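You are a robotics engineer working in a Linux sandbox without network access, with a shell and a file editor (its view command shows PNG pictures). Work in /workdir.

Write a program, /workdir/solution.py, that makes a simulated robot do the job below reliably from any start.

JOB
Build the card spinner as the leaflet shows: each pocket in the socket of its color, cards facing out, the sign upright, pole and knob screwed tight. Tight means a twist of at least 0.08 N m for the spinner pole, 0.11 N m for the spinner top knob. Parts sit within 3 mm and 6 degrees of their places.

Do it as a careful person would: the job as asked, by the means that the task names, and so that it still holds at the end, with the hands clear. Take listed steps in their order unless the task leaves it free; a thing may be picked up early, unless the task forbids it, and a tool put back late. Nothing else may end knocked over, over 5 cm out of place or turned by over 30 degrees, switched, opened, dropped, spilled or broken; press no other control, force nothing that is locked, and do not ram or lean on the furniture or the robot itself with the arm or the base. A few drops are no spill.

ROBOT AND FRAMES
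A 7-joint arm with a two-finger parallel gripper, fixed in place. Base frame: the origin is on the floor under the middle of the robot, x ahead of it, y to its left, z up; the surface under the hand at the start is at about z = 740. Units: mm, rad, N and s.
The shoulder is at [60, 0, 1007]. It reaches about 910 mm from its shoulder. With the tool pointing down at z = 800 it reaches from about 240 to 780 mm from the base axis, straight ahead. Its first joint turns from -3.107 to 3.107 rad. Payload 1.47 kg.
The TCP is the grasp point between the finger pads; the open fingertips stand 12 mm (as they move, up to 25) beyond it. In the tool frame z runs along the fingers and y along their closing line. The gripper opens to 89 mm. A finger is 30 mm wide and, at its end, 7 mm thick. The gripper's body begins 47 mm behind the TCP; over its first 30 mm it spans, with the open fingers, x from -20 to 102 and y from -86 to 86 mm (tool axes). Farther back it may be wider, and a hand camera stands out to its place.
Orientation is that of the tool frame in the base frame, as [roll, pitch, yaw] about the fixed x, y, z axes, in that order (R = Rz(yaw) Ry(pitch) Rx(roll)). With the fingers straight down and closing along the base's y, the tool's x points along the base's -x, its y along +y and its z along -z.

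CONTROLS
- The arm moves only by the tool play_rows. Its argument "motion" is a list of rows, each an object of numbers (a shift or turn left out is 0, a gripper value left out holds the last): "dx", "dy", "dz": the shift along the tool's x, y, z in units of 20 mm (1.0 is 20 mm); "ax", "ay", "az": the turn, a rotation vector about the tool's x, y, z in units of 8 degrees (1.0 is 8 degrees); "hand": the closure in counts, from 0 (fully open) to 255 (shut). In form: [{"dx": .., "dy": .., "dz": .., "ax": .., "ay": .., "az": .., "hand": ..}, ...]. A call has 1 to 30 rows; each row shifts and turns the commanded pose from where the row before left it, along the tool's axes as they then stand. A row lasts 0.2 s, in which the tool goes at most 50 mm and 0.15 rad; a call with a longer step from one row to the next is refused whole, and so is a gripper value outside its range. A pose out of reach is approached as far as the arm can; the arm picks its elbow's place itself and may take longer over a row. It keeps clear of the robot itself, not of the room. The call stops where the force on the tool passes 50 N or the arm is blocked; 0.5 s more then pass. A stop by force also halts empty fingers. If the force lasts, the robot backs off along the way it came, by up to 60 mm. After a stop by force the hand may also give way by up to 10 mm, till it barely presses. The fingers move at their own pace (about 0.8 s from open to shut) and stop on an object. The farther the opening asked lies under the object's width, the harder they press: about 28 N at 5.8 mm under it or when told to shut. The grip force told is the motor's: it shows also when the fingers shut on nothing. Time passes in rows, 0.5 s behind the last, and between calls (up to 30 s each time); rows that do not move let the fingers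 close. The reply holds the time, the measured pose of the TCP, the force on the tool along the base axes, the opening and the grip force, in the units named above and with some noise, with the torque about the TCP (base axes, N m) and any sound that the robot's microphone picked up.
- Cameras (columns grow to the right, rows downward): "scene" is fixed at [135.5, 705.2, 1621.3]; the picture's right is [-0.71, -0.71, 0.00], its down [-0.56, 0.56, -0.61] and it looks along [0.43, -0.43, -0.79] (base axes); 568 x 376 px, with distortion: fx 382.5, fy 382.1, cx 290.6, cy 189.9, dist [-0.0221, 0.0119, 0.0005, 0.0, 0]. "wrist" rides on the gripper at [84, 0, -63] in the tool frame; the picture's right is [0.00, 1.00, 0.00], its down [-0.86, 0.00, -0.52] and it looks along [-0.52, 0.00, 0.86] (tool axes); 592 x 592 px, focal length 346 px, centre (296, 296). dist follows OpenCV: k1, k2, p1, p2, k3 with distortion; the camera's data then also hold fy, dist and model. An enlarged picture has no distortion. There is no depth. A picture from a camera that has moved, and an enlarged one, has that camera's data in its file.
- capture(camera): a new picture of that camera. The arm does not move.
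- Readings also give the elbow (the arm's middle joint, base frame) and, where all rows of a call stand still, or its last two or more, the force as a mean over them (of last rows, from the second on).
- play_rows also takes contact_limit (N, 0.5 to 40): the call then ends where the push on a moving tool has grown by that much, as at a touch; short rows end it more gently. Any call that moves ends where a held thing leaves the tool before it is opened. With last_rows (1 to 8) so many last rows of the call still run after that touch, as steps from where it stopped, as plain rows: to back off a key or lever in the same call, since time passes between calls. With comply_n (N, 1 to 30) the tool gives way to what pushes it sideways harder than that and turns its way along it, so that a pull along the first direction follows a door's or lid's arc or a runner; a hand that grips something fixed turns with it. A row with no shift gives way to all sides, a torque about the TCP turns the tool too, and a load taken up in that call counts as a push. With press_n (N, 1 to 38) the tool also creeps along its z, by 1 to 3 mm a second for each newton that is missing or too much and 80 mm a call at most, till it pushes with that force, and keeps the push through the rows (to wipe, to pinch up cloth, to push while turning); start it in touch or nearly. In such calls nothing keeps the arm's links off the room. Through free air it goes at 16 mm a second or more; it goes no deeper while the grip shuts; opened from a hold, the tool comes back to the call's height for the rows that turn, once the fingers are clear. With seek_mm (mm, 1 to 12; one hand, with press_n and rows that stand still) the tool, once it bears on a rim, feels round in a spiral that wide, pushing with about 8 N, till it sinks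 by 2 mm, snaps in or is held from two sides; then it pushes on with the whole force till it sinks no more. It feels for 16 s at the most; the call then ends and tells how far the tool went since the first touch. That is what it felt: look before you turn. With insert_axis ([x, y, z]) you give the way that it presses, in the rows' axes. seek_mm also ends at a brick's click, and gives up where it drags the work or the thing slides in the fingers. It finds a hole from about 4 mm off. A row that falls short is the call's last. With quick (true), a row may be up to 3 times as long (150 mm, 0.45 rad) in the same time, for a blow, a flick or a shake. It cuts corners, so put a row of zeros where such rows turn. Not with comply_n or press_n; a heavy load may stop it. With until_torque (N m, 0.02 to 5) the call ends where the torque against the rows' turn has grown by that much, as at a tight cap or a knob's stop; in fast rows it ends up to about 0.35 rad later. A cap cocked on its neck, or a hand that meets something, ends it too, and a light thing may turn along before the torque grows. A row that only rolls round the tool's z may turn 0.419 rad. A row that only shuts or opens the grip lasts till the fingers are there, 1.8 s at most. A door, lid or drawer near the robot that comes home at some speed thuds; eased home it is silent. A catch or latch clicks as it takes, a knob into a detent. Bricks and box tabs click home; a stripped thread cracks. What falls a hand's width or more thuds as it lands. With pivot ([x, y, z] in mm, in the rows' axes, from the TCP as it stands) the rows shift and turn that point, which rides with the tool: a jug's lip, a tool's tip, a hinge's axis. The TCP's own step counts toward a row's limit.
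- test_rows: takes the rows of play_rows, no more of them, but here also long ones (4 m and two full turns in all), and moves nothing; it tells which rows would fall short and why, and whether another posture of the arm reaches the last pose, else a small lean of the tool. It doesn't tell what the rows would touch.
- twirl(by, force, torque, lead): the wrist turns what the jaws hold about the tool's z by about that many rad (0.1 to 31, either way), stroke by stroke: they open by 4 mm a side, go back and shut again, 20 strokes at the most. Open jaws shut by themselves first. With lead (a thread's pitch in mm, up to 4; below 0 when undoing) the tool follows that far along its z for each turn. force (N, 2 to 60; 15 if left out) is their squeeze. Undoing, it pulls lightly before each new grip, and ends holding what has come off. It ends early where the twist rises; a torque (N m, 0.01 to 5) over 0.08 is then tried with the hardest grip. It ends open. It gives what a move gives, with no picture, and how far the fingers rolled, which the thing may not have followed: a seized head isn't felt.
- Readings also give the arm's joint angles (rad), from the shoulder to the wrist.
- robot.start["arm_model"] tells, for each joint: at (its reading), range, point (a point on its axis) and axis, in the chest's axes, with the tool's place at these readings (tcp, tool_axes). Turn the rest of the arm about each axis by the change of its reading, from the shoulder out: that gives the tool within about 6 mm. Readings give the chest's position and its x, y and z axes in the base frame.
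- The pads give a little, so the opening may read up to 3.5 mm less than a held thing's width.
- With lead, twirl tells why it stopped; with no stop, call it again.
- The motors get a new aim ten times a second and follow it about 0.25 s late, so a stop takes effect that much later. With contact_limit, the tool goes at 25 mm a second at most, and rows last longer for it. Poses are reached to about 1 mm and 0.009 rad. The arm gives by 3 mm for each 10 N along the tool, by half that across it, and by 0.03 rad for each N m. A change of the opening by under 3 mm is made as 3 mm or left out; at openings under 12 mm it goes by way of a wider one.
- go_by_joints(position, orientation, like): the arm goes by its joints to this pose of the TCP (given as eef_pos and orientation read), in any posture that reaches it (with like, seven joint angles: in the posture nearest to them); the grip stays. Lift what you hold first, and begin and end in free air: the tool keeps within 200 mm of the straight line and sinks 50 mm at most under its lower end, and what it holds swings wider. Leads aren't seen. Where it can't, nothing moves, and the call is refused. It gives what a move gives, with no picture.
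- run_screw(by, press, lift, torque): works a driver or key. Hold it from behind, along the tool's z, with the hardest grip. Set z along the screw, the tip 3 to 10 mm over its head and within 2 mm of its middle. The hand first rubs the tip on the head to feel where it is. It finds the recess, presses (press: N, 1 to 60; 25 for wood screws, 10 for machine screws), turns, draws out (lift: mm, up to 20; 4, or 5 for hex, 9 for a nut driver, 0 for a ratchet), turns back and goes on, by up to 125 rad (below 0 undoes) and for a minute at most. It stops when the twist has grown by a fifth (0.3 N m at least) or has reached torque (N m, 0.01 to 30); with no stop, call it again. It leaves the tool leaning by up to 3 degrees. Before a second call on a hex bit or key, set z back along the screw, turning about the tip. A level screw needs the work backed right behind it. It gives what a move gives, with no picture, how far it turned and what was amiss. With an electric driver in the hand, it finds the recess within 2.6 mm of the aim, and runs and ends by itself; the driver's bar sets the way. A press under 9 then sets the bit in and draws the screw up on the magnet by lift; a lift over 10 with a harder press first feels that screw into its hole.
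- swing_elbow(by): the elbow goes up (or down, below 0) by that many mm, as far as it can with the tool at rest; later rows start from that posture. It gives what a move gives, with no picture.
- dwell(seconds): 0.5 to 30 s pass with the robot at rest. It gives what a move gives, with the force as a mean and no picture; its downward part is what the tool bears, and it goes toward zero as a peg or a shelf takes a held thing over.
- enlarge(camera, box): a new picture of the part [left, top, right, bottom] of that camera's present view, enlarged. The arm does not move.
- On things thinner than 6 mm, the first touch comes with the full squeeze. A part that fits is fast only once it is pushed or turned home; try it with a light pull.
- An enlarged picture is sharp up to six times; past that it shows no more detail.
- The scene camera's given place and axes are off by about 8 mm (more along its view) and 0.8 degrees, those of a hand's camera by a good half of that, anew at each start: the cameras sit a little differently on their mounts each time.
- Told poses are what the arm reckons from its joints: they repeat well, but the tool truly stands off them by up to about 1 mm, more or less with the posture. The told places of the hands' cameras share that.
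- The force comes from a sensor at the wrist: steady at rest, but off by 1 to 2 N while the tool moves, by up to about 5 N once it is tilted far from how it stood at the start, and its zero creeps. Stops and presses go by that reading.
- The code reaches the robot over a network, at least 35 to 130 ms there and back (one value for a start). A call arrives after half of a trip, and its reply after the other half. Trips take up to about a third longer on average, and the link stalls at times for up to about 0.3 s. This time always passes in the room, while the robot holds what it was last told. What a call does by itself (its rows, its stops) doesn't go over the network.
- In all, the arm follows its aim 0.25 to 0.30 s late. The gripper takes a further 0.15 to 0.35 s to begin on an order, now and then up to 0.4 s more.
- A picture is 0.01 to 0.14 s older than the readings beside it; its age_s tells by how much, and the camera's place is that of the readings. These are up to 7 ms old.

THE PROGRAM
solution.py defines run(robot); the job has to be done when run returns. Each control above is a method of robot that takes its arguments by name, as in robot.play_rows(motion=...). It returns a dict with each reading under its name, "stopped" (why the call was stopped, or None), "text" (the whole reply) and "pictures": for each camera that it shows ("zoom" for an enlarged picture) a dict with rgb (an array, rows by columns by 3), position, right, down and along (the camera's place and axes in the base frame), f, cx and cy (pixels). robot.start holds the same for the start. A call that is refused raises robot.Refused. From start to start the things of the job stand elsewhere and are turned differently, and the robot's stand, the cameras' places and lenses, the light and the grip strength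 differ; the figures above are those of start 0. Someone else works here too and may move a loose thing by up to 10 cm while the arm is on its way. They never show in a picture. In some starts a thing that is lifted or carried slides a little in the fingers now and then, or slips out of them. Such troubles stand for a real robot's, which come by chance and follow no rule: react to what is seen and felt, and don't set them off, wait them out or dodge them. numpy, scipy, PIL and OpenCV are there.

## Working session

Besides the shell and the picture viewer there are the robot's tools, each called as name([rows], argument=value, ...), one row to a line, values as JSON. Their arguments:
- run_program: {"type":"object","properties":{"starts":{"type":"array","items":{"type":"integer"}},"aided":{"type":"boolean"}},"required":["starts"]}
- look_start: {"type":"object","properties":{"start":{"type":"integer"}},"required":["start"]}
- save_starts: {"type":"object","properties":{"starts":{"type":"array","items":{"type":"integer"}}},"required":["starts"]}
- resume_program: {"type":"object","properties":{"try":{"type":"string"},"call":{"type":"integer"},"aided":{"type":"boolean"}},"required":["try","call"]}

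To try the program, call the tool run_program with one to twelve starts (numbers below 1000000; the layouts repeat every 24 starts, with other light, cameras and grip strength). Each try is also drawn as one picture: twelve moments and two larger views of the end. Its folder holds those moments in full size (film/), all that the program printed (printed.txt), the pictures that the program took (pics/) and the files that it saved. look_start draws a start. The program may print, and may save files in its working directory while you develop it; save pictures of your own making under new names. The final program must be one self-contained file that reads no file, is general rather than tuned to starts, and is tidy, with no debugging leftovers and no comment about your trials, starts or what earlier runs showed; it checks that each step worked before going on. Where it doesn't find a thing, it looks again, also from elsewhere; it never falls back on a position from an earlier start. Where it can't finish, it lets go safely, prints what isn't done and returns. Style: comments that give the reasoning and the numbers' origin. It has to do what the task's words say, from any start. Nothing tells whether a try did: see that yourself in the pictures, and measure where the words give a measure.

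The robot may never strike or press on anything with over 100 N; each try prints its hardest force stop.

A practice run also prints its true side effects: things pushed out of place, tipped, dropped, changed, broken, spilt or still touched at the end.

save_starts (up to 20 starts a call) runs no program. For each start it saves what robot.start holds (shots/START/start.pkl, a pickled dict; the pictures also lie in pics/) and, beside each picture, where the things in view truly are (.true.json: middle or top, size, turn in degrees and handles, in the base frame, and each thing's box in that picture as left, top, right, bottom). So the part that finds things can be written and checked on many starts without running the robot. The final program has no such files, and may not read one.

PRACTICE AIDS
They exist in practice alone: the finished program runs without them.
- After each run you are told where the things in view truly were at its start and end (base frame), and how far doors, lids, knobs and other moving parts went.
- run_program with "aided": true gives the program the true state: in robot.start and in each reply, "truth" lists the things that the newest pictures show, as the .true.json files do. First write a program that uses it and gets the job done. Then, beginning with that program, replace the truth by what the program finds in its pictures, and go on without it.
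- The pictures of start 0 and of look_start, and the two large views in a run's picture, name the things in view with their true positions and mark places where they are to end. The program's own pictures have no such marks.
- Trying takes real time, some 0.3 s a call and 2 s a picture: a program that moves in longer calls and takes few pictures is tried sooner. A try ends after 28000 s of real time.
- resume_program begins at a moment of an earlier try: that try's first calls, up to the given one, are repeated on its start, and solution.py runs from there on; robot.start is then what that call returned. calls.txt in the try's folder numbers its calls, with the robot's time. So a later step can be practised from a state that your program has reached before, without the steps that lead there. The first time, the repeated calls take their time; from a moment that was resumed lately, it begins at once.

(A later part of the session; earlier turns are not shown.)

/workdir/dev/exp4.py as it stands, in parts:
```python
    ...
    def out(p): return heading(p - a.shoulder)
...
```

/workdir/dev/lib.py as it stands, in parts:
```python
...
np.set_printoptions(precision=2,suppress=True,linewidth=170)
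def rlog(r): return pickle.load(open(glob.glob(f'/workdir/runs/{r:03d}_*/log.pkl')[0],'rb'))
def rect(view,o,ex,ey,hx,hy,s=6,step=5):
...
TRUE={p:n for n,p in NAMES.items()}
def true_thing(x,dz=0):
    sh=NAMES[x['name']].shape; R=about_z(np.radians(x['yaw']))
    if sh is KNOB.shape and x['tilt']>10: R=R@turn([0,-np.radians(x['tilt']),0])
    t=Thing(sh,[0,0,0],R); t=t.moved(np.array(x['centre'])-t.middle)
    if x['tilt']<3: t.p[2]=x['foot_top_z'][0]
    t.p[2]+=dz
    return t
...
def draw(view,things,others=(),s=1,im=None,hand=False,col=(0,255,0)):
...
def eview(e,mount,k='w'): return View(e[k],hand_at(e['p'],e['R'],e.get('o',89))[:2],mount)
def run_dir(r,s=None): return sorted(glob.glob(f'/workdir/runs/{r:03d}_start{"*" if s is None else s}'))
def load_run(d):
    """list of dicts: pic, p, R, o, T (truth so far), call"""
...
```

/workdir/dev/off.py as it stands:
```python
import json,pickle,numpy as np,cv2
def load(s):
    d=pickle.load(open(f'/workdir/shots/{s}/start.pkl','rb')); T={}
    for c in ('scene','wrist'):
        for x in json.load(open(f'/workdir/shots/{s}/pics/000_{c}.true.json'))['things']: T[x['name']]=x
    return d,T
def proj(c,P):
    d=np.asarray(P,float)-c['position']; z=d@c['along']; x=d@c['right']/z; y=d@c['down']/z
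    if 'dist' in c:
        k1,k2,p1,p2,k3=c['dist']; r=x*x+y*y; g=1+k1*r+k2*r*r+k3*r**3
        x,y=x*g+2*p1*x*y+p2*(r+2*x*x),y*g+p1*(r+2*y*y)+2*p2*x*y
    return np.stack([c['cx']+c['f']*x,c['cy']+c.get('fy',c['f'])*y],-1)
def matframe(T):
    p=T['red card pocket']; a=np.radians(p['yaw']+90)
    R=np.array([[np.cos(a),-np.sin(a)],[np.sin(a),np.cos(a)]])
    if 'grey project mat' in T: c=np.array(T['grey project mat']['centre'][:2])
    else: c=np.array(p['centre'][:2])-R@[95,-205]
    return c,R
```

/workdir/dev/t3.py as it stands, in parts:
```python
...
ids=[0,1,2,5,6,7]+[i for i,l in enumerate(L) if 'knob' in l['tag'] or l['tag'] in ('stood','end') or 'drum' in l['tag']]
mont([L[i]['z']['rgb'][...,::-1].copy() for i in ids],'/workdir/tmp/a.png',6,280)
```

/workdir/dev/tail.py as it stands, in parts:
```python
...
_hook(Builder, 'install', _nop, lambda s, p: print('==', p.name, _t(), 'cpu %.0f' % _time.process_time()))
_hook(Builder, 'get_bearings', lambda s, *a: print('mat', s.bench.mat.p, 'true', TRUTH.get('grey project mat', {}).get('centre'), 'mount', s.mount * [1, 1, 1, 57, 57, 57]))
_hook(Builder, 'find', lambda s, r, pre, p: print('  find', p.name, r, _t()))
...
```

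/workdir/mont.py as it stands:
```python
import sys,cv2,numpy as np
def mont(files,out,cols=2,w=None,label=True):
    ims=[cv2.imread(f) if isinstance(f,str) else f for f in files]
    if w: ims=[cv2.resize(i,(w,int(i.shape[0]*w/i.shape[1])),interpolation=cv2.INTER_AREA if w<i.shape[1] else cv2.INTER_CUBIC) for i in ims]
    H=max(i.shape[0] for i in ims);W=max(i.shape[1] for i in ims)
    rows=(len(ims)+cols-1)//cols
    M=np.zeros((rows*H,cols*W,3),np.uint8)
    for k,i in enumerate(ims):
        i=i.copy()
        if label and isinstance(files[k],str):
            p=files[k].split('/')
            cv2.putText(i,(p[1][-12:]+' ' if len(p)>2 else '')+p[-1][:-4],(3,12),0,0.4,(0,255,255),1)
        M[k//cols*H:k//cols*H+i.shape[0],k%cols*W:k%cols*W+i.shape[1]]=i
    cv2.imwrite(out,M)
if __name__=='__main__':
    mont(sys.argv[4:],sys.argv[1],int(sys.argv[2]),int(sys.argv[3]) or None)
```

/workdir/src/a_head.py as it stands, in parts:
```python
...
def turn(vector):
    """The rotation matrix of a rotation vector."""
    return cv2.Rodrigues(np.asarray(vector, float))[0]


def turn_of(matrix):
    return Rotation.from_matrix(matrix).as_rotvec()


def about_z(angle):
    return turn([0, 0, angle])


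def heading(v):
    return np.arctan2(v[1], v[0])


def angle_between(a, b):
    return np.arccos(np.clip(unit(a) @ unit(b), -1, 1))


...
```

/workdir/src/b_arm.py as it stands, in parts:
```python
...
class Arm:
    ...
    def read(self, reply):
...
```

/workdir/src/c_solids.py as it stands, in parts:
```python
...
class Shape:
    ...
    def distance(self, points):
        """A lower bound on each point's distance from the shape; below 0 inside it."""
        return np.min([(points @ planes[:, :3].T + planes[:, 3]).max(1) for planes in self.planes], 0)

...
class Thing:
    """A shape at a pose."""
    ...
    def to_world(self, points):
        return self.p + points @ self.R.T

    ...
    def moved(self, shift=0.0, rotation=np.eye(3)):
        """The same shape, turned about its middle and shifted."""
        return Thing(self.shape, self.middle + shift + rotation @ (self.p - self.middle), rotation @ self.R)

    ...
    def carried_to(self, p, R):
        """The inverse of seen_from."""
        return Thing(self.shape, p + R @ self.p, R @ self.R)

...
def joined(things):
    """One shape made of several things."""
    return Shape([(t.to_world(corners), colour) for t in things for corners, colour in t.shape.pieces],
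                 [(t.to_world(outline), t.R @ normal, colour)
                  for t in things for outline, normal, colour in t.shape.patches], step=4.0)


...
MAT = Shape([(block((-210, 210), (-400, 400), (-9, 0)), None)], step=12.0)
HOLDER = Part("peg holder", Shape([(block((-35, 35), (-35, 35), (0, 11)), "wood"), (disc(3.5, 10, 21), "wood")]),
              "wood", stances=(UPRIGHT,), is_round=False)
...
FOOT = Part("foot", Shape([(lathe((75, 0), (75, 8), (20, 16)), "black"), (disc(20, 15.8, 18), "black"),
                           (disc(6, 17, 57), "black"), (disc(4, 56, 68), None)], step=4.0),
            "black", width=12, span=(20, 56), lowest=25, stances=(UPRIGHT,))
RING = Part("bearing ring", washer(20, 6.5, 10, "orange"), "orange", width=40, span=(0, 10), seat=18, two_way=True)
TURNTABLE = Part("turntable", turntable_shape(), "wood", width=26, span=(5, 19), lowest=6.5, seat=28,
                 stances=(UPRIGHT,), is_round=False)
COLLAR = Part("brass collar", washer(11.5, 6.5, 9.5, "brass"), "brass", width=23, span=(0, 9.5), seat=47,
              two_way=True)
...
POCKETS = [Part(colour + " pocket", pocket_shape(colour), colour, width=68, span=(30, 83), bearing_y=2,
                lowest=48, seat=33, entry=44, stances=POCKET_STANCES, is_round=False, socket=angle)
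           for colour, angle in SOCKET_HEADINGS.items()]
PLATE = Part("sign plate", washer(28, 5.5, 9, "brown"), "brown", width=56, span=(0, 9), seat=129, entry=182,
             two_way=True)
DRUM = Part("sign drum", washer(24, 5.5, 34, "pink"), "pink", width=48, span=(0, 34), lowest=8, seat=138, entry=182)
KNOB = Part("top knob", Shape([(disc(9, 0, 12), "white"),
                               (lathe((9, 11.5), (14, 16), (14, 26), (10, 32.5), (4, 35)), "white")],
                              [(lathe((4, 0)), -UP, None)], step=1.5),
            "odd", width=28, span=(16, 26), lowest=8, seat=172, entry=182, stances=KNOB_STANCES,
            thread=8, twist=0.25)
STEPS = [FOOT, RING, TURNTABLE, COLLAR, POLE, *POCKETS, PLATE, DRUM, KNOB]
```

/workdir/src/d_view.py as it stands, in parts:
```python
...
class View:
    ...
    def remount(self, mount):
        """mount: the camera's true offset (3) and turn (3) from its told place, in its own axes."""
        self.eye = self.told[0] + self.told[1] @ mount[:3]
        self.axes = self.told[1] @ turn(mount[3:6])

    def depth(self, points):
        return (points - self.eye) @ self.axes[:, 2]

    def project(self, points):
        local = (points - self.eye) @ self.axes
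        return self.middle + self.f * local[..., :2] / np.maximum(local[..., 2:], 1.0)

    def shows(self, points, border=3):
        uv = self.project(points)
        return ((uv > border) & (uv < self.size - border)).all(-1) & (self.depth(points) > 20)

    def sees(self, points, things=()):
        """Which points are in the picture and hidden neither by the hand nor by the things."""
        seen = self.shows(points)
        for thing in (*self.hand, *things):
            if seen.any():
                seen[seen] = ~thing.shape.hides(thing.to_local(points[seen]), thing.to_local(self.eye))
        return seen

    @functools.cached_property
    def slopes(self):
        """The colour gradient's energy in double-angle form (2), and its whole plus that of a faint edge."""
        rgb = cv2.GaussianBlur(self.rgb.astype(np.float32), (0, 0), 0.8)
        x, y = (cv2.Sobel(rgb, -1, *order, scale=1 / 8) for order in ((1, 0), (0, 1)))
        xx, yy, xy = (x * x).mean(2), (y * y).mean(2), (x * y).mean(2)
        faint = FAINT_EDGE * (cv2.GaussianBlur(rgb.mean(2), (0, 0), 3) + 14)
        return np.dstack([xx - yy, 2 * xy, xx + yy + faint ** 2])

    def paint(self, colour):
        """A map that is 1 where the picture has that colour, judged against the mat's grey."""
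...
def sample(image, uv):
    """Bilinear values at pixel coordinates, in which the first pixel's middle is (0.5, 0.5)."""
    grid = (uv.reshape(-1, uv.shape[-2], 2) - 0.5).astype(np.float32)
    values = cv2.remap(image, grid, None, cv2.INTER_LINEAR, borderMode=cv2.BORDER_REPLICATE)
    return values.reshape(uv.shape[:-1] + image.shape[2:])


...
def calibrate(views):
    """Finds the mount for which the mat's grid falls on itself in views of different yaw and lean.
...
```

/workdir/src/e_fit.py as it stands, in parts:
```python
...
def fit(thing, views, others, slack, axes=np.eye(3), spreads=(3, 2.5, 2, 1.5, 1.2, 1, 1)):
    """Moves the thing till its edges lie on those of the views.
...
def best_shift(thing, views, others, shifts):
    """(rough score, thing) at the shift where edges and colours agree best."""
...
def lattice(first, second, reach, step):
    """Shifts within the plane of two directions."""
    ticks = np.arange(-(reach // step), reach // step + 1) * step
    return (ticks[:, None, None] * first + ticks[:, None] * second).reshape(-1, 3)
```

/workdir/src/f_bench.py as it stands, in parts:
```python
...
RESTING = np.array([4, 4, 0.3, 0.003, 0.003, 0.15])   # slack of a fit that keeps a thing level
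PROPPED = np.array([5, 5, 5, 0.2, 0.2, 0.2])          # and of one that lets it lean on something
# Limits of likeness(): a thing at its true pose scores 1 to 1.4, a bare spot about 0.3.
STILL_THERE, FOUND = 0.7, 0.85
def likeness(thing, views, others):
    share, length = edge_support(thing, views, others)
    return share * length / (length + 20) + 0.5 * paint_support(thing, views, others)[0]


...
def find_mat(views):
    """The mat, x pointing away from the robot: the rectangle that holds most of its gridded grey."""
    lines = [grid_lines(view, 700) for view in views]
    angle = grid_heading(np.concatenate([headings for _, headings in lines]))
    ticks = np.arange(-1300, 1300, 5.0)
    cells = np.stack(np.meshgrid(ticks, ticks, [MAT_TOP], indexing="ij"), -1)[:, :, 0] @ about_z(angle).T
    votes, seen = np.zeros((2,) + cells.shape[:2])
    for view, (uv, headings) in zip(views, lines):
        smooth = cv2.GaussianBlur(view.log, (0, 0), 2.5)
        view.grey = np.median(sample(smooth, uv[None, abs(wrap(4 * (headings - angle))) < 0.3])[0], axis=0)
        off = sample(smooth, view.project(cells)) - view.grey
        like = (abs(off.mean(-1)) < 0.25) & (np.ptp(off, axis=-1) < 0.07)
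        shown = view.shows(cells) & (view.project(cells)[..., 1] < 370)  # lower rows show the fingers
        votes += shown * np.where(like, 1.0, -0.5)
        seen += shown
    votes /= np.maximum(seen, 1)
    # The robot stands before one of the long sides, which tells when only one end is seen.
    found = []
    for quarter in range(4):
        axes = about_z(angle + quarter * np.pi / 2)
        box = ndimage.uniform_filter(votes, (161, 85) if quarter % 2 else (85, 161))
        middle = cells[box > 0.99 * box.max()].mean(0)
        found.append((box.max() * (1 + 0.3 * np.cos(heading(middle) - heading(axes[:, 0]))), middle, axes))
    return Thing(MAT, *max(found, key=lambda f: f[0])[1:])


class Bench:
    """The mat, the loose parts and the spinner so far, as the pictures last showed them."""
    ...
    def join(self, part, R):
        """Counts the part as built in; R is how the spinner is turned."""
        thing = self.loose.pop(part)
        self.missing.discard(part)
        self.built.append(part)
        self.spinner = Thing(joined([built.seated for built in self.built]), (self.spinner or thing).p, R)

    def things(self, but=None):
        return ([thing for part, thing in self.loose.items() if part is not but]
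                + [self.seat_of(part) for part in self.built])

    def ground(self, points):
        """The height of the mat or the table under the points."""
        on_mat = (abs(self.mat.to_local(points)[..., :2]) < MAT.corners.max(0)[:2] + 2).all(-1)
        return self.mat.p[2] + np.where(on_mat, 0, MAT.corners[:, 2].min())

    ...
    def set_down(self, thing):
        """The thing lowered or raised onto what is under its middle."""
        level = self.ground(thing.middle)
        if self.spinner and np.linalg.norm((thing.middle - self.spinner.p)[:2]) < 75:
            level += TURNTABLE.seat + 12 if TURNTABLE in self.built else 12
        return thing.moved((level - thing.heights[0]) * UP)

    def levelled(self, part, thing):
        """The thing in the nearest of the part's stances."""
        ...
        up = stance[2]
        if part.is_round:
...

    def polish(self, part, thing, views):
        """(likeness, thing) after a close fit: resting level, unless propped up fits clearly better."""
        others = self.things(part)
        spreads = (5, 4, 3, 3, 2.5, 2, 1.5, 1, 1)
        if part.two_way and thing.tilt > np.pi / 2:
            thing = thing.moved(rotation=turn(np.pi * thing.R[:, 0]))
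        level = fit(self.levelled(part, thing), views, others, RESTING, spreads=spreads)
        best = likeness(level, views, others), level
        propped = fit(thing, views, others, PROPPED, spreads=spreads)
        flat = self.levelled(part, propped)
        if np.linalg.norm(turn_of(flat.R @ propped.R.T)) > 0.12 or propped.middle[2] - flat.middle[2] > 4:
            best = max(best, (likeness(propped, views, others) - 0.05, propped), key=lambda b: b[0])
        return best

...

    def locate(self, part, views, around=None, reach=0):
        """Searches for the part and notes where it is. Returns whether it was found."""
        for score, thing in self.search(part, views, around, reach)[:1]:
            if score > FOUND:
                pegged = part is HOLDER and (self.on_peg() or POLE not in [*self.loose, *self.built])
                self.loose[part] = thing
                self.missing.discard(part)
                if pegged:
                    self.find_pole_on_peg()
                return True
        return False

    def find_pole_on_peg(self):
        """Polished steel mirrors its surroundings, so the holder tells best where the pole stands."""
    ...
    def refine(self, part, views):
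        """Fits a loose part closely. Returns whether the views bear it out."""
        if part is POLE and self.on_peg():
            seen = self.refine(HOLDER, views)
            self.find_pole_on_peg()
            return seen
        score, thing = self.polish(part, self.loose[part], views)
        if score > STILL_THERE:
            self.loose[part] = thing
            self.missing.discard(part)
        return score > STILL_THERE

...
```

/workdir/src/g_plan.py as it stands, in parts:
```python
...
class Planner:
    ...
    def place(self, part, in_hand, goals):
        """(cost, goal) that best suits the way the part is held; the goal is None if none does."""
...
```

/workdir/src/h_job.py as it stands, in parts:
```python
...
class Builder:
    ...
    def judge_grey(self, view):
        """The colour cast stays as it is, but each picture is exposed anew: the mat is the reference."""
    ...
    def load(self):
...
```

View /workdir/start0/pics/000_scene.png

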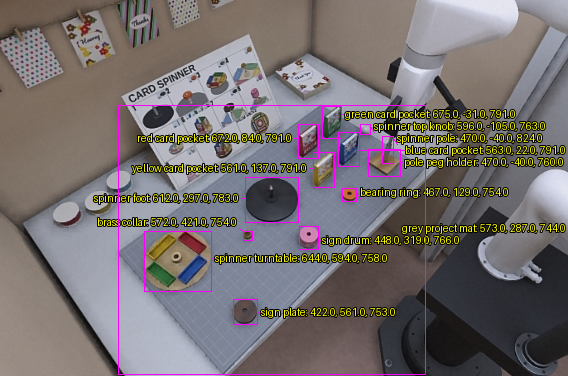

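```bash
cd /workdir && cat runs/012_start48/out.txt | cut -c1-200 | head -90; cat dev/t9.py; ls runs/012_start48 runs/012_start48/pics | head -60
```

```text
  search foot 3 views ['1.24', '0.46', '0.35'] err [-2.4 -1.1  0. ] tilt 0/0 #37 t56
  search turntable 3 views ['1.25', '0.37', '0.32'] err [-1.8 -1.6  0.1] tilt 0/0 yaw 9.2/9 #37 t56
  search yellow pocket 3 views ['1.23', '0.66', '0.65'] err [-1.9 -0.6 -0.2] tilt 0/0 yaw -88.8/-89 #37 t56
  search green pocket 3 views ['1.32', '0.78'] err [-2.8  0.1 -0.3] tilt 0/0 yaw -89.0/-89 #37 t56
  search blue pocket 3 views ['1.26', '0.69', '0.69'] err [-1.3 -0.6 -0.2] tilt 0/0 yaw -88.2/-89 #37 t56
  search red pocket 3 views ['1.24', '0.69', '0.68'] err [-2.3 -0.6 -0.3] tilt 0/0 yaw -88.1/-89 #37 t56
  search peg holder 3 views ['1.30', '0.80', '0.56'] err [-2.5 -0.7 -0.6] tilt 0/0 yaw -88.5/-89 #37 t56
  search bearing ring 3 views ['1.22', '0.52', '0.52'] err [-1.9 -0.1  0. ] tilt 0/0 #37 t56
  search sign drum 3 views ['1.28'] err [-1.8 -0.5  0.1] tilt 0/0 #37 t56
  search sign plate 3 views ['1.25', '0.79', '0.49'] err [-1.8 -0.6  0.6] tilt 0/0 #37 t56
  search brass collar 3 views ['0.89', '0.85', '0.71'] err [130.1 163.    6.6] tilt 90/0 #37 t56
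  search top knob 3 views ['1.08', '0.60'] err [-1.8 -0.2  0.1] tilt 90/90 #37 t56
mat [574.91 286.14 748.59] true [573.0, 287.0, 744.0] mount [-2.07  2.91  5.67 -0.34 -0.49 -0.02]
== foot #37 t56 cpu 19
== bearing ring #37 t56 cpu 19
  refine bearing ring True 1.33 err [-2.7 -1.6 -4.8] tilt 12/0 #43 t82
  refine bearing ring True 1.26 err [-0.5 -0.2 -0.2] tilt 0/0 #48 t87
  lower left -0.0 xy [-0.28 -0.05] F [-0.1  0.   0.1]  #56 t96
  took bearing ring o 37.1 held [ 0.22  0.   26.39] lean -0 q [-0.07  0.23  0.37  2.41 -0.17  0.52 -0.65] #58 t99
  hold 1.20 (was 1.16) shift [-0.1   0.12 -0.01] turn 0.1 err [-0.9 -0.1  0.1] tilt 0/0 o 37.1 #63 t105
  spinner True 1.21 moved [0.3 0.7] err [-2.2 -0.3] yaw -0.9/9.0 #63 t105
  hold 1.26 (was 1.20) shift [-0.11  0.14 -0.03] turn 0.1 err [-0.2 -0.9 -0.5] tilt 0/0 o 37.1 #68 t109
  spinner True 1.19 moved [ 0.1 -0.1] err [-2.  -0.4] yaw -0.9/9.0 #68 t109
  lower left -0.3 xy [ 0.59 -0.13] F [0.1 0.1 0.8] touch #78 t121
  spinner True 1.23 moved [-0.1  0.1] err [-2.1 -0.3] yaw -0.7/9.0 #83 t126
  confirmed bearing ring err [-1.1 -0.3  0. ] tilt 0/0 #83 t126
== turntable #83 t126 cpu 24
  refine turntable True 1.22 err [-0.5 -1.3  0.3] tilt 0/0 yaw 8.9/9 #89 t134
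  refine turntable True 1.20 err [ 0.9 -1.7 -0.2] tilt 0/0 yaw 8.6/9 #94 t138
  lower left 0.5 xy [0.11 0.21] F [-0.4  0.6  0. ]  #104 t149
  took turntable o 25.5 held [-19.42   0.    31.02] lean 35 q [ 0.58  1.3   0.42  0.81 -0.29  0.51 -0.26] #106 t152
  hold 1.32 (was 1.22) shift [0.14 0.16 0.  ] turn 0.3 err [-1.1 -0.3  1.3] tilt 1/1 yaw 73.8/74 o 25.5 #112 t160
  spinner True 1.27 moved [-0.2  2.3] err [-2.3  2. ] yaw -0.5/74.0 #112 t160
  hold 1.31 (was 1.28) shift [-0.33 -0.37 -0.03] turn 0.2 err [-0.7 -0.   1. ] tilt 0/1 yaw 73.8/74 o 25.5 #117 t164
  lower left 10.2 xy [ 0.73 -1.67] F [ 1.5 -1.4 -2.3] touch #127 t175
  lower left 0.8 xy [-0.27  0.53] F [-1.2 -0.3  3.2]  #128 t177
  confirmed turntable err [-2.3  2.   0.5] tilt 0/0 yaw 72.8/58 #133 t181
== brass collar #133 t181 cpu 27
  search brass collar 2 views []  #143 t199
  search brass collar 3 views ['0.91', '0.89', '0.82'] err [ 75.2 -72.4  46.6] tilt 90/0 #159 t218
  search brass collar 2 views ['0.95', '0.70'] err [ 81.1 -77.2  46.6] tilt 90/0 #169 t233
  find brass collar True #169 t233
  refine brass collar True 0.85 err [ 81.2 -78.3  46.6] tilt 90/0 #174 t240
  refine brass collar True 0.86 err [ 84.5 -81.6  46.6] tilt 90/0 #179 t244
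  refine brass collar True 0.87 err [ 85.5 -82.5  46.6] tilt 90/0 #185 t251
  refine brass collar True 0.97 err [ 88.3 -82.7  46.6] tilt 90/0 #190 t256
  refine brass collar True 0.96 err [ 89.2 -83.4  46.6] tilt 90/0 #195 t262
  lower left 0.1 xy [ 0.51 -0.13] F [-0.2 -0.1  0.1]  #205 t273
brass collar: the fingers didn't close on it
== brass collar #212 t281 cpu 37
  search brass collar 2 views ['0.98', '0.72', '0.70'] err [ 61.2 -78.5  50.3] tilt 68/0 #222 t296
  refine brass collar True 0.80 err [ 60.  -80.3  50.3] tilt 62/0 #229 t310
  refine brass collar True 0.76 err [ 62.2 -81.7  46.6] tilt 90/0 #234 t315
  refine brass collar True 0.85 err [ 61.3 -82.6  46.4] tilt 78/0 #240 t327
  refine brass collar True 0.78 err [ 61.1 -83.7  46.6] tilt 90/0 #246 t338
  search brass collar 1 views ['0.88', '0.63', '0.44'] err [ 88.6 -89.5  39.8] tilt 0/0 #252 t350
  refine brass collar True 0.88 err [ 88.6 -89.6  39.8] tilt 0/0 #252 t350
  refine brass collar True 0.95 err [ 88.9 -88.3  39.7] tilt 0/0 #257 t360
  refine brass collar True 1.00 err [ 88.9 -88.6  39.5] tilt 8/0 #262 t368
  refine brass collar True 0.87 err [ 87.1 -88.9  39.8] tilt 0/0 #267 t375
  refine brass collar True 0.95 err [ 87.1 -89.   39.8] tilt 0/0 #272 t384
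  refine brass collar True 0.93 err [ 86.9 -88.6  39.7] tilt 0/0 #277 t391
brass collar: it doesn't stay in place
== brass collar #278 t392 cpu 61
  refine brass collar True 0.93 err [ 87.1 -89.3  39.8] tilt 0/0 #284 t400
  refine brass collar True 0.90 err [ 86.8 -88.9  39.7] tilt 0/0 #289 t408
  lower left -0.0 xy [-0.21  0.12] F [-0.3 -0.5  0.4]  #291 t414
brass collar: the fingers didn't close on it
== brass collar #295 t420 cpu 72
  refine brass collar True 0.89 err [ 87.8 -89.7  39.8] tilt 0/0 #301 t428
  refine brass collar True 0.95 err [ 87.7 -89.1  39.7] tilt 0/0 #306 t437
  lower left -0.0 xy [0.   0.12] F [-0.3 -0.3  0.2]  #316 t450
brass collar: the fingers didn't close on it
== brass collar #320 t455 cpu 82
  refine brass collar True 0.85 err [ 88.3 -89.9  39.8] tilt 0/0 #326 t464
  refine brass collar True 0.94 err [ 88.1 -89.6  39.7] tilt 0/0 #331 t472
  lower left -0.1 xy [0.06 0.2 ] F [-0.4 -0.2  0.1]  #336 t481
brass collar: the fingers didn't close on it
== brass collar #340 t486 cpu 93
  refine brass collar True 0.83 err [ 87.9 -89.9  39.8] tilt 0/0 #346 t495
  refine brass collar True 0.92 err [ 87.8 -89.9  39.7] tilt 0/0 #351 t503
  lower left -0.3 xy [0.15 0.14] F [-0.3 -0.4  0.3]  #353 t509
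brass collar: the fingers didn't close on it
Not done: brass collar, pole, yellow pocket, green pocket, blue pocket, red pocket, sign plate, sign drum, top knob
from lib import *
import time
DB=pickle.load(open('/workdir/tmp/db.pkl','rb'))
X,Y=np.eye(3)[:2]
def lying(*v): return [turn(np.radians(a)) for a in v]
ST={POLE:(None,[(np.eye(3),1),(turn([0,np.pi/2,0]),24)]),KNOB:('odd',[(turn([0,-np.pi/2,0]),12),(np.eye(3),1),(turn([0,-2.2,0]),12)]),TURNTABLE:('wood',[(np.eye(3),24)]),FOOT:('black',[(np.eye(3),1)]),HOLDER:('wood',[(np.eye(3),24)])}
for sh,c in ((RING,'orange'),(COLLAR,'brass'),(PLATE,'brown'),(DRUM,'pink')): ST[sh]=(c,[(np.eye(3),1),(turn([0,np.pi/2,0]),12)])
for c,sh in POCKETS.items(): ST[sh]=(c,[(np.eye(3),24),(turn([-np.pi/2,0,0]),24),(turn([np.pi/2,0,0]),24)])
def seeds(shape,colour,views,others,c,M,z,n=5):
    xs,ys=np.arange(-235,245,4.),np.arange(-500,500,4.)
    cells=c+np.stack(np.meshgrid(xs,ys,[0],indexing='ij'),-1)[:,:,0]@M.T
    cells[...,2]=z+min(np.ptp(shape.corners,axis=0))/2*(2 if shape in POCKETS.values() else 1)
    votes,seen=np.zeros((2,)+cells.shape[:2])
    for v in views:
        m=np.ones(v.rgb.shape[:2],np.uint8)
        for t in [*others,*v.hand]:
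            for corners in t.shape.pieces:
                P=t.to_world(corners[0])
                if (v.depth(P)>5).all(): cv2.fillConvexPoly(m,cv2.convexHull(np.clip(v.project(P),-5e3,5e3).astype(np.int32)),0)
        m=cv2.erode(m,np.ones((5,5))).astype(np.float32)
        uv=v.project(cells); ok=v.shows(cells)*sample(m,uv)
        votes+=ok*sample(v.paint(colour),uv); seen+=ok
    heat=ndimage.gaussian_filter(votes/np.maximum(seen,1),shape.radius/4/2.2)
    pk=np.argwhere((heat==ndimage.maximum_filter(heat,7))&(heat>.04)); pk=pk[np.argsort(-heat[tuple(pk.T)])][:n]
    return cells[tuple(pk.T)]
def search(shape,views,others,c,M,z):
    colour,stances=ST[shape]; S=seeds(shape,colour,views,others,c,M,z,8 if colour=='odd' else 4); best=(0,None,0,0,0)
    for R,ny in stances:
        for k,s in enumerate(S):
            cand=[]
            for yaw in np.arange(ny)*2*np.pi/ny:
                t=Thing(shape,[0,0,0],about_z(yaw)@R); t=t.moved(s-t.middle); t=t.moved([0,0,z-t.heights[0]])
                cand.append(best_shift(t,views,others,lattice(X,Y,min(30,shape.radius*.6+8),3 if shape.radius>25 else 2)))
            cand.sort(key=lambda c:-c[0])
            for sc,t in cand[:2]:
                t1=fit(t,views,others,np.array([5,5,.3,.003,.003,.2]),spreads=(4,3,2.5,2,1.5,1,1))
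                t2=fit(t,views,others,np.array([5,5,5,.2,.2,.2]),spreads=(5,4,3,3,2.5,2,1.5,1,1))
                for tt,pen in ((t1,0),(t2,.07)):
                    e,ln=edge_support(tt,views,others); e*=ln/(ln+20); pt=paint_support(tt,views,others)[0]
                    ALL.append((round(e+.5*pt-pen,2),tt))
                    if e+.5*pt-pen>best[0]: best=(e+.5*pt-pen,tt,e,pt,k+.5*(pen>0))
    return best
exec(open('/workdir/dev/exp4.py').read().split('def run')[0])
def getviews(d):
    pics,z,a,T=DB[d]; vs=[View(p,hand_at(tp,tR,89)[:2]) for p,tp,tR in pics]
    for v in vs:
        uv,h=grid_lines(v,600); v.grey=np.median(sample(cv2.GaussianBlur(v.log,(0,0),2.5),uv[None,abs(wrap(4*(h-a)))<.3])[0],axis=0)
    return vs,z,T
if __name__=='__main__':
  for d in list(DB)[int(sys.argv[1]):int(sys.argv[2])]:
    vs,z,T=getviews(d); c,M=find_mat(vs[:4]); vs=vs[1:4]; found={}; t0=time.time(); line=[]
    for n in ['spinner foot','spinner turntable']+[k+' card pocket' for k in POCKETS]+['pole peg holder','bearing ring','sign drum','sign plate','brass collar','spinner top knob']:
        ALL=[]
        sc,t,e,pt,k=search(NAMES[n],vs,list(found.values()),c,M,z); found[n]=t; tr=true_thing(T[n],z-749)
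        if n=='pole peg holder': found['pole']=Thing(POLE,t.p+[0,0,12])
        err=np.linalg.norm(t.middle-tr.middle); ang=np.degrees(angle_between(t.R[:,2],tr.R[:,2]) if 'pocket' not in n and 'table' not in n else np.linalg.norm(turn_of(t.R@tr.R.T)))
        far=max([s for s,x in ALL if np.linalg.norm(x.middle-tr.middle)>20],default=0)
        line.append('%s %.2f/%.2f(%.2f) k%s d%.1f a%.0f'%(n.split()[-1 if 'pocket' not in n else 0][:5],e,pt,far,k,err,ang))
    print(d[-2:],'%.0fs'%(time.time()-t0),' | '.join(line),flush=True)
runs/012_start48:
calls.txt
film
film.png
log.pkl
out.txt
pics
printed.txt
solution.py

runs/012_start48/pics:
000_scene.json
000_scene.png
000_wrist.json
000_wrist.png
008_wrist.json
008_wrist.png
014_wrist.json
014_wrist.png
021_wrist.json
021_wrist.png
027_wrist.json
027_wrist.png
033_wrist.json
033_wrist.png
039_wrist.json
039_wrist.png
045_wrist.json
045_wrist.png
053_wrist.json
053_wrist.png
059_wrist.json
059_wrist.png
077_wrist.json
077_wrist.png
082_wrist.json
082_wrist.png
100_wrist.json
100_wrist.png
107_wrist.json
107_wrist.png
112_wrist.json
112_wrist.png
133_wrist.json
133_wrist.png
138_wrist.json
138_wrist.png
156_wrist.json
156_wrist.png
162_wrist.json
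162_wrist.png
168_wrist.json
168_wrist.png
174_wrist.json
174_wrist.png
180_wrist.json
180_wrist.png
185_wrist.json
185_wrist.png
191_wrist.json
```

```bash
cd /workdir && cat >> dev/lib.py <<'EOF'
BYNAME={p.name:p for p in [*STEPS,HOLDER]}
def replay(d):
    """list of entries for captures: view, bench, T, call, in_hand, part"""
    L=pickle.load(open(d+'/log.pkl','rb')); out=[]
    for e in load_run(d):
        if e['cam']!='wrist': continue
        st=L[e['call']][2].get('state'); e['st']=st; out.append(e)
    return out
def bench_of(st):
    b=Bench(Thing(MAT,*st['mat'])); b.loose={BYNAME[n]:Thing(BYNAME[n].shape,*q) for n,q in st['loose'].items()}
    b.built=[BYNAME[n] for n in st['built']]; b.missing={BYNAME[n] for n in st['missing']}
    if st['spinner']: b.spinner=Thing(joined([p.seated for p in b.built]),*st['spinner'])
    return b
def view_at(e,st=None):
    st=st or e['st']; v=eview(e,st['mount'])
    if st['tint'] is not None:
        o=Builder.__new__(Builder); o.bench=bench_of(st); o.tint=st['tint']; o.judge_grey(v)
    return v
def load_at(e):
    st=e['st']; return Thing(BYNAME[st['part']].shape,*st['in_hand']).carried_to(e['p'],e['R']) if st['part'] else None
EOF
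cat > dev/m1.py <<'EOF'
from lib import *
ims=[]
for d in run_dir(12):
    E=replay(d); T=E[7]['T']; st=E[8]['st']; print(d,T['grey project mat'],st['mat'][0],np.degrees(heading(st['mat'][1][:,0])))
    for e in E[:4]:
        v=eview(e,st['mount']); ims.append(cv2.resize(draw(v,[Thing(MAT,*st['mat'])],s=2),(380,380),interpolation=cv2.INTER_AREA))
cv2.imwrite('tmp/a.png',np.vstack([np.hstack(ims[k:k+4]) for k in range(0,12,4)]))
L=pickle.load(open(run_dir(12,48)[0]+'/log.pkl','rb'))
for i in range(112,145):
    n,kw,e=L[i]; t=e.get('truth',[]); t=t['things'] if isinstance(t,dict) else t
    print(i,n,e.get('time'),e.get('eef_pos'),e.get('opening'),[(x['yaw'],x['centre']) for x in t if 'turntable' in x['name']])
EOF
cd /workdir && python3 dev/m1.py
```

```text
/workdir/runs/012_start48 {'name': 'grey project mat', 'centre': [573.0, 287.0, 744.0], 'size': [800.0, 420.0, 9.0], 'yaw': -89.0, 'tilt': 0, 'foot_top_z': [740.0, 749.0]} [574.91 286.14 748.59] 2.509647467047844
/workdir/runs/012_start50 {'name': 'grey project mat', 'centre': [359.0, 381.0, 744.0], 'size': [800.0, 420.0, 9.0], 'yaw': -44.0, 'tilt': 0, 'foot_top_z': [740.0, 749.0]} [382.81 406.63 749.03] 47.46510791913456
/workdir/runs/012_start69 {'name': 'grey project mat', 'centre': [612.0, 158.0, 744.0], 'size': [800.0, 420.0, 9.0], 'yaw': -90.0, 'tilt': 0, 'foot_top_z': [740.0, 749.0]} [667.97 157.03 749.13] -0.4293122376195837
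112 capture None None None [(74.0, [656.0, 231.0, 880.0])]
113 play_rows 161.0 [655.7, 229.1, 907.9] 25.5 [(74.0, [656.0, 231.0, 881.0])]
114 play_rows 162.5 [610.2, 298.1, 884.5] 25.5 [(74.0, [610.0, 299.0, 857.0])]
115 play_rows 163.3 [610.4, 298.1, 884.7] 25.5 [(74.0, [610.0, 299.0, 857.0])]
116 play_rows 164.1 [610.4, 298.0, 884.7] 25.5 [(74.0, [610.0, 299.0, 857.0])]
117 capture None None None [(74.0, [610.0, 299.0, 857.0])]
118 play_rows 165.7 [610.5, 298.3, 859.1] 25.5 [(74.0, [610.0, 300.0, 832.0])]
119 play_rows 166.5 [610.8, 298.2, 859.1] 25.5 [(73.0, [610.0, 300.0, 832.0])]
120 play_rows 167.2 [611.0, 297.8, 859.0] 25.5 [(74.0, [610.0, 299.0, 831.0])]
121 play_rows 168.1 [610.5, 298.2, 859.4] 25.5 [(74.0, [610.0, 300.0, 832.0])]
122 play_rows 168.8 [610.8, 297.9, 859.6] 25.5 [(73.0, [610.0, 299.0, 832.0])]
123 play_rows 169.6 [611.0, 297.9, 859.3] 25.5 [(74.0, [610.0, 300.0, 832.0])]
124 play_rows 170.6 [610.9, 298.6, 858.7] 25.5 [(73.0, [610.0, 300.0, 831.0])]
125 play_rows 171.5 [610.7, 298.5, 858.9] 25.5 [(74.0, [610.0, 300.0, 832.0])]
126 play_rows 172.3 [610.6, 297.9, 859.7] 25.5 [(74.0, [610.0, 299.0, 832.0])]
127 play_rows 175.3 [611.5, 296.4, 823.4] 25.5 [(70.0, [611.0, 297.0, 796.0])]
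128 play_rows 176.7 [610.5, 298.6, 814.0] 24.1 [(58.0, [612.0, 298.0, 787.0])]
129 play_rows 178.3 [610.4, 298.7, 814.0] 37.7 [(58.0, [612.0, 297.0, 786.0])]
130 play_rows 179.1 [610.4, 298.6, 814.1] 37.7 [(58.0, [612.0, 297.0, 786.0])]
131 play_rows 180.5 [610.8, 297.6, 875.8] 37.7 [(58.0, [612.0, 297.0, 786.0])]
132 play_rows 181.3 [610.5, 297.5, 875.6] 37.7 [(58.0, [612.0, 297.0, 786.0])]
133 capture None None None [(58.0, [612.0, 297.0, 786.0])]
134 play_rows 182.8 [611.0, 296.9, 936.9] 37.7 [(58.0, [612.0, 297.0, 786.0])]
135 play_rows 189.4 [596.6, 441.9, 936.8] 37.7 [(58.0, [612.0, 297.0, 786.0])]
136 play_rows 190.3 [598.8, 445.0, 921.3] 37.7 [(58.0, [612.0, 297.0, 786.0])]
137 play_rows 191.1 [599.5, 444.4, 921.3] 37.7 [(58.0, [612.0, 297.0, 786.0])]
138 capture None None None [(58.0, [612.0, 297.0, 786.0])]
139 play_rows 192.1 [596.3, 441.6, 935.8] 37.7 [(58.0, [612.0, 297.0, 786.0])]
140 play_rows 197.8 [549.3, 493.3, 936.6] 37.7 [(58.0, [612.0, 297.0, 786.0])]
141 play_rows 198.6 [552.5, 496.1, 921.4] 37.7 [(58.0, [612.0, 297.0, 786.0])]
142 play_rows 199.4 [552.3, 496.1, 921.1] 37.7 [(58.0, [612.0, 297.0, 786.0])]
143 capture None None None [(58.0, [612.0, 297.0, 786.0])]
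144 play_rows 200.3 [552.4, 496.2, 921.2] 37.7 [(58.0, [612.0, 297.0, 786.0])]
```

View /workdir/tmp/a.png

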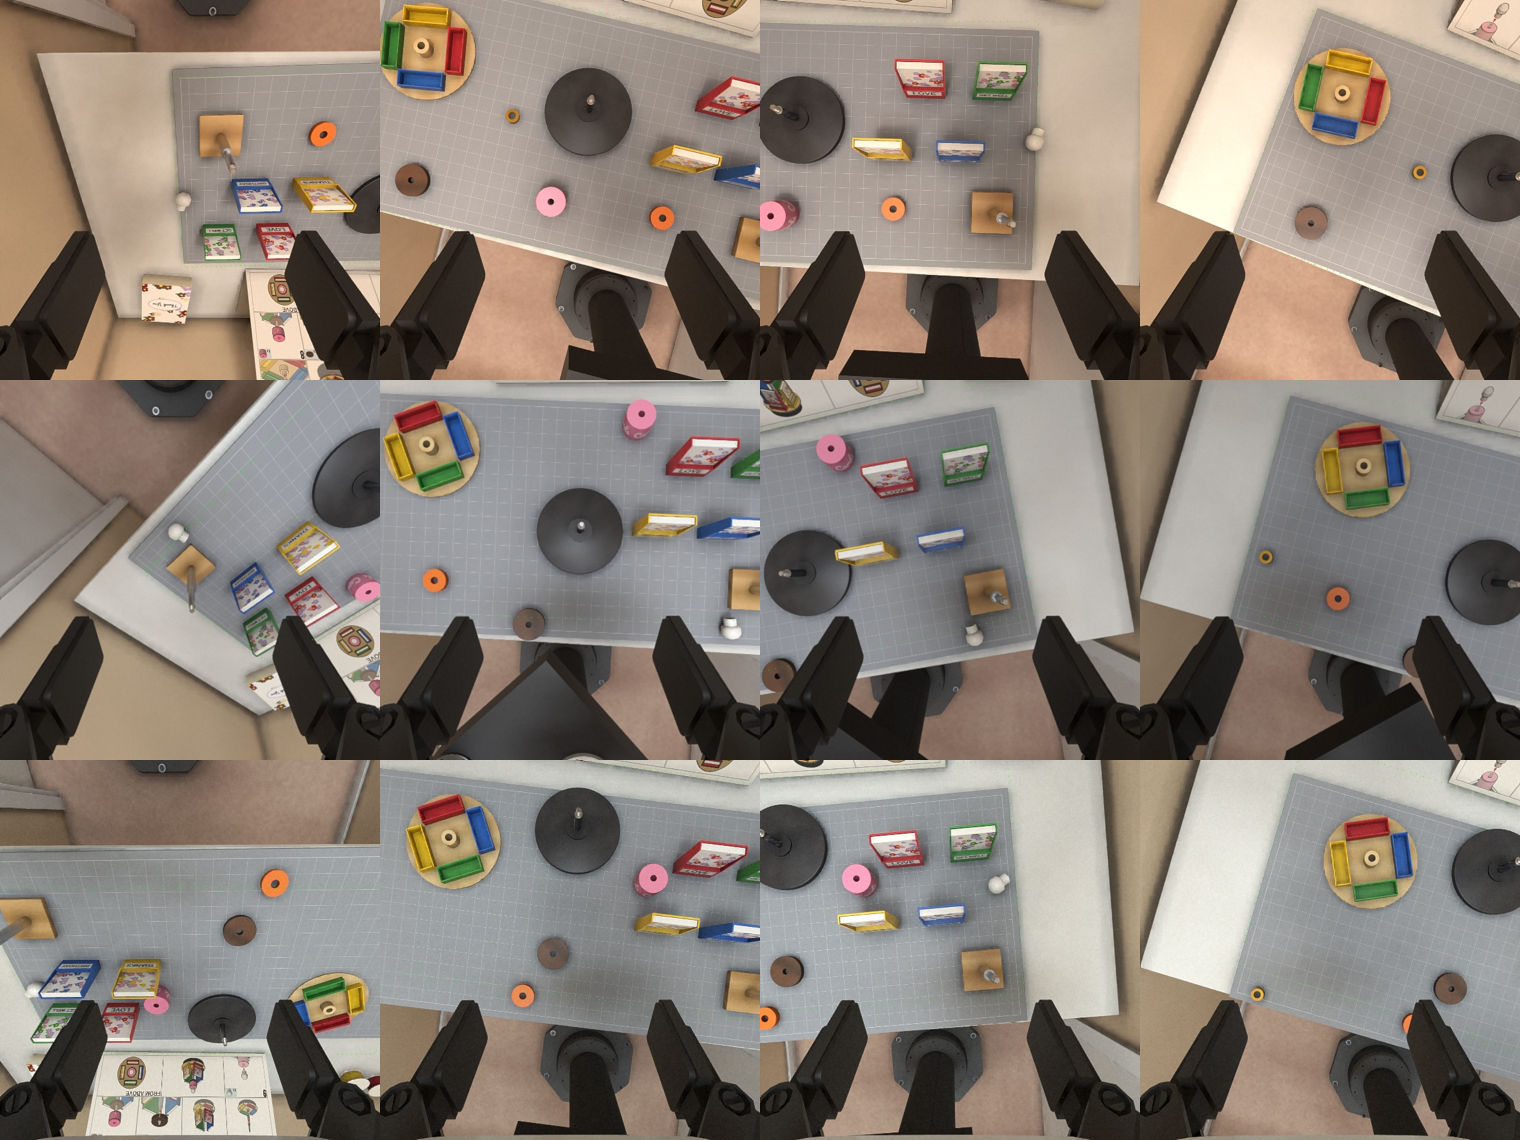

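```bash
cd /workdir && python3 - <<'EOF'
import re
def sub(f,a,b,n=1):
    s=open(f).read(); assert s.count(a)>=1,(f,a); open(f,'w').write(s.replace(a,b,n))
sub('src/d_view.py','''    @functools.cached_property
    def slopes''','''    def clear_of(self, things):
        """A map that is 1 where neither the things nor the hand are in the picture."""
        clear = np.ones(self.rgb.shape[:2], np.uint8)
        for thing in (*things, *self.hand):
            for corners in (thing.to_world(corners) for corners, _ in thing.shape.pieces):
                corners = corners[self.depth(corners) > 5]
                if len(corners) > 2:
                    uv = np.clip(self.project(corners), -5000, 5000).astype(np.int32)
                    cv2.fillConvexPoly(clear, cv2.convexHull(uv), 0)
        return cv2.erode(clear, np.ones((5, 5))).astype(np.float32)

    @functools.cached_property
    def slopes''')
sub('src/f_bench.py','''        shown = view.shows(cells) & (view.project(cells)[..., 1] < 370)  # lower rows show the fingers
''','''        shown = view.shows(cells) * sample(view.clear_of([]), view.project(cells))
''')
s=open('src/f_bench.py').read()
a=s.index('    def polish('); b=s.index('    def locate(')
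s=s[:a]+'''    def is_borne(self, part, thing):
        """Whether the thing could rest like that: on the ground or on another thing, and not in them."""
        points = thing.to_world(thing.shape.probes)
        gap = min((points[:, 2] - self.ground(points)).min(), *(thing.gap(t) + 1 for t in self.things(part)), 9)
        return abs(gap) < 3

    def polish(self, part, thing, views):
        """(likeness, thing) after a close fit: resting level, unless propped up fits clearly better."""
        others = self.things(part)
        if part.two_way and thing.tilt > np.pi / 2:
            thing = thing.moved(rotation=turn(np.pi * thing.R[:, 0]))
        level = fit(self.levelled(part, thing), views, others, RESTING, spreads=WIDE)
        best = likeness(level, views, others), level
        # One view can't tell a lean from a change of distance.
        if len(views) > 1:
            propped = fit(thing, views, others, PROPPED, spreads=WIDE)
            flat = self.levelled(part, propped)
            apart = np.linalg.norm(turn_of(flat.R @ propped.R.T)) > 0.12 or abs(propped.middle - flat.middle)[2] > 4
            if apart and self.is_borne(part, propped):
                best = max(best, (likeness(propped, views, others) - 0.05, propped), key=lambda b: b[0])
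        return best

    def seeds(self, part, views, masks, around, reach):
        """The spots where the part's colour gathers outside the masking things, the strongest first."""
        cells = self.mat.to_world(np.stack(np.meshgrid(
            np.arange(-235, 245, 4.0), np.arange(-500, 500, 4.0), [0], indexing="ij"), -1)[:, :, 0])
        cells[..., 2] += np.ptp(part.shape.corners, axis=0).min() / (2 if part.socket is None else 1)
        votes, seen = np.zeros((2,) + cells.shape[:2])
        for view in views:
            uv = view.project(cells)
            open_to_view = view.shows(cells) * sample(view.clear_of(masks), uv)
            votes += open_to_view * sample(view.paint(part.colour), uv)
            seen += open_to_view
        heat = ndimage.gaussian_filter(votes / np.maximum(seen, 1), part.shape.radius / 9)
        if around is not None:
            heat *= np.linalg.norm((cells - around)[..., :2], axis=-1) < reach
        peaks = (heat == ndimage.maximum_filter(heat, 7)) & (heat > 0.04)
        return cells[peaks][np.argsort(-heat[peaks])][:8 if part.colour == "odd" else 4]

    def search(self, part, views, around=None, reach=0):
        """(likeness, thing) for each likely spot, the best first; all over the table or around a place."""
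        others, rough, found = self.things(part), [], []
        shifts = lattice(X, Y, min(30, 0.6 * part.shape.radius + 8), 3 if part.shape.radius > 25 else 2)
        for seed, stance in itertools.product(self.seeds(part, views, others, around, reach), part.stances):
            turns = 1 if part.is_round and abs(stance[2, 2]) > 0.99 else 24 if part.shape.radius > 40 else 12
            tries = [Thing(part.shape, seed, about_z(2 * np.pi * k / turns) @ stance) for k in range(turns)]
            tries = [best_shift(self.set_down(t.moved(seed - t.middle)), views, others, shifts) for t in tries]
            rough += sorted(tries, key=lambda t: -t[0])[:2]
        close = [self.polish(part, thing, views) for _, thing in sorted(rough, key=lambda t: -t[0])[:10]]
        for score, thing in sorted(close, key=lambda c: -c[0]):
            if all(np.linalg.norm(thing.middle - better.middle) > 30 for _, better in found):
                found.append((score, thing))
        return found

'''+s[b:]
s=s.replace('''# Limits of likeness()''','''WIDE = (5, 4, 3, 3, 2.5, 2, 1.5, 1, 1)                # px within which a fit looks for edges, round by round
# Limits of likeness()''')
s=s.replace('''        score, thing = self.polish(part, self.loose[part], views)
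        if score > STILL_THERE:''','''        thing = fit(self.loose[part], views, self.things(part), RESTING, spreads=WIDE)
        score = likeness(thing, views, self.things(part))
        if score > STILL_THERE:''')
open('src/f_bench.py','w').write(s)
EOF
cat > dev/s1.py <<'EOF'
from lib import *
import time
def survey(d):
    E=[e for e in load_run(d) if e['cam']=='wrist']; vs=[eview(e,np.zeros(6)) for e in E[:8]]
    m,z,a,sh=calibrate(vs[1:]); [v.remount(m) for v in vs]
    return vs,z,E[7]['T']
if __name__=='__main__':
  for d in sum([run_dir(int(r)) for r in sys.argv[1].split(',')],[])[int(sys.argv[2])::int(sys.argv[3])]:
    vs,z,T=survey(d); wide=vs[1:4]; t0=time.time(); tm=T['grey project mat']
    m0=find_mat(wide); m0.p[2]=z
    mat=fit(m0, wide, [], np.array([15, 15, 0.01, 1e-5, 1e-5, 0.003]), spreads=(10, 8, 6, 4, 3, 2, 1.5))
    line=['mat %s %s a%.1f'%((m0.p-tm['centre'])[:2].round(),(mat.p-tm['centre'])[:2].round(),np.degrees(heading(mat.R[:,0]))-tm['yaw']-90)]
    b=Bench(mat)
    for part in (FOOT, TURNTABLE, *POCKETS, HOLDER, RING, DRUM, PLATE, COLLAR, KNOB):
        r=b.search(part,wide); tr=true_thing(T[TRUE[part]],z-749)
        if not r: line.append(part.name+' NONE'); continue
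        sc,t=r[0]; b.loose[part]=t
        if part is HOLDER: b.find_pole_on_peg()
        err=np.linalg.norm(t.middle-tr.middle); ang=np.degrees(angle_between(t.R[:,2],tr.R[:,2]) if part.is_round or part is HOLDER else np.linalg.norm(turn_of(t.R@tr.R.T)))
        far=r[1][0] if len(r)>1 else 0
        if sc<1.15 or far>.75 or err>4 or ang>5: line.append('%s %.2f(%.2f) d%.1f a%.0f'%(part.name.split()[-1 if 'pocket' not in part.name else 0][:5],sc,far,err,ang))
    print(d[-2:],'%.0fs'%(time.time()-t0),' | '.join(line),flush=True)
EOF
export OMP_NUM_THREADS=1 OPENBLAS_NUM_THREADS=1; (python3 dev/s1.py 11,12 0 2 > tmp/o1 2>&1 & python3 dev/s1.py 11,12 1 2 > tmp/o2 2>&1; wait); cat tmp/o1 tmp/o2
```

```text
24 18s mat [5. 3.] [-0.  0.] a0.3 | yello 1.11(0.66) d0.2 a0 | plate 1.37(0.77) d0.3 a0 | knob 1.09(0.67) d0.7 a5
27 19s mat [ 3. -0.] [-1. -1.] a-0.1 | yello 1.18(0.80) d1.8 a0 | colla 1.13(0.00) d1.6 a0
29 16s mat [ 6. -1.] [-0. -1.] a-0.4 | plate 1.30(0.88) d0.4 a0 | knob 0.99(0.78) d1.0 a0
35 17s mat [6. 2.] [ 0. -0.] a-0.3 | green 1.31(0.81) d1.0 a1 | drum 1.08(0.00) d1.9 a90 | knob 1.11(0.70) d0.3 a0
40 19s mat [4. 1.] [-0.  0.] a0.6 | green 1.32(0.79) d1.1 a0 | knob 1.15(0.61) d0.9 a2
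42 16s mat [ 4. -1.] [-1. -0.] a-0.2 | green 1.33(0.88) d0.5 a0 | holde 1.33(0.91) d1.0 a0 | plate 1.41(0.80) d0.4 a0 | knob 1.08(0.71) d1.0 a1
48 15s mat [4. 3.] [-4. -0.] a0.4 | green 1.32(0.79) d2.8 a0 | plate 1.25(0.80) d1.9 a0 | knob 1.08(0.74) d1.8 a3
69 15s mat [7. 2.] [ 0. -1.] a0.3 | yello 1.19(0.79) d1.2 a0 | knob 1.22(0.77) d1.3 a89
25 16s mat [3. 2.] [-1.  0.] a-0.5 | ring 1.12(0.00) d0.3 a0 | colla 0.99(0.00) d0.7 a0 | knob 1.11(0.57) d1.5 a8
28 17s mat [5. 3.] [-1.  1.] a-0.0 | green 1.34(0.85) d0.8 a0 | plate 1.35(0.84) d0.8 a0 | knob 0.87(0.72) d3.1 a100
30 19s mat [5. 0.] [ 1. -0.] a0.0 | green 1.29(0.80) d1.2 a0 | blue 1.32(0.76) d1.4 a0 | drum 0.85(0.00) d10.4 a92 | knob 1.00(0.70) d0.6 a0
37 17s mat [4. 3.] [ 0. -0.] a-0.4 | yello 1.23(0.80) d0.4 a0 | green 1.30(0.83) d0.6 a1 | knob 1.04(0.65) d1.1 a7
41 17s mat [3. 3.] [-0. -0.] a0.3 | green 1.30(0.84) d0.8 a0 | plate 1.39(0.96) d0.2 a0 | knob 1.13(0.64) d0.5 a0
45 14s mat [ 7. -0.] [-0.  0.] a0.3 | yello 1.24(0.88) d1.0 a0 | blue 1.31(0.79) d1.1 a1 | knob 1.15(0.68) d1.0 a89
50 15s mat [7. 8.] [-1. -1.] a0.0 | colla 1.09(0.00) d1.1 a0 | knob 0.98(0.69) d0.2 a1
```

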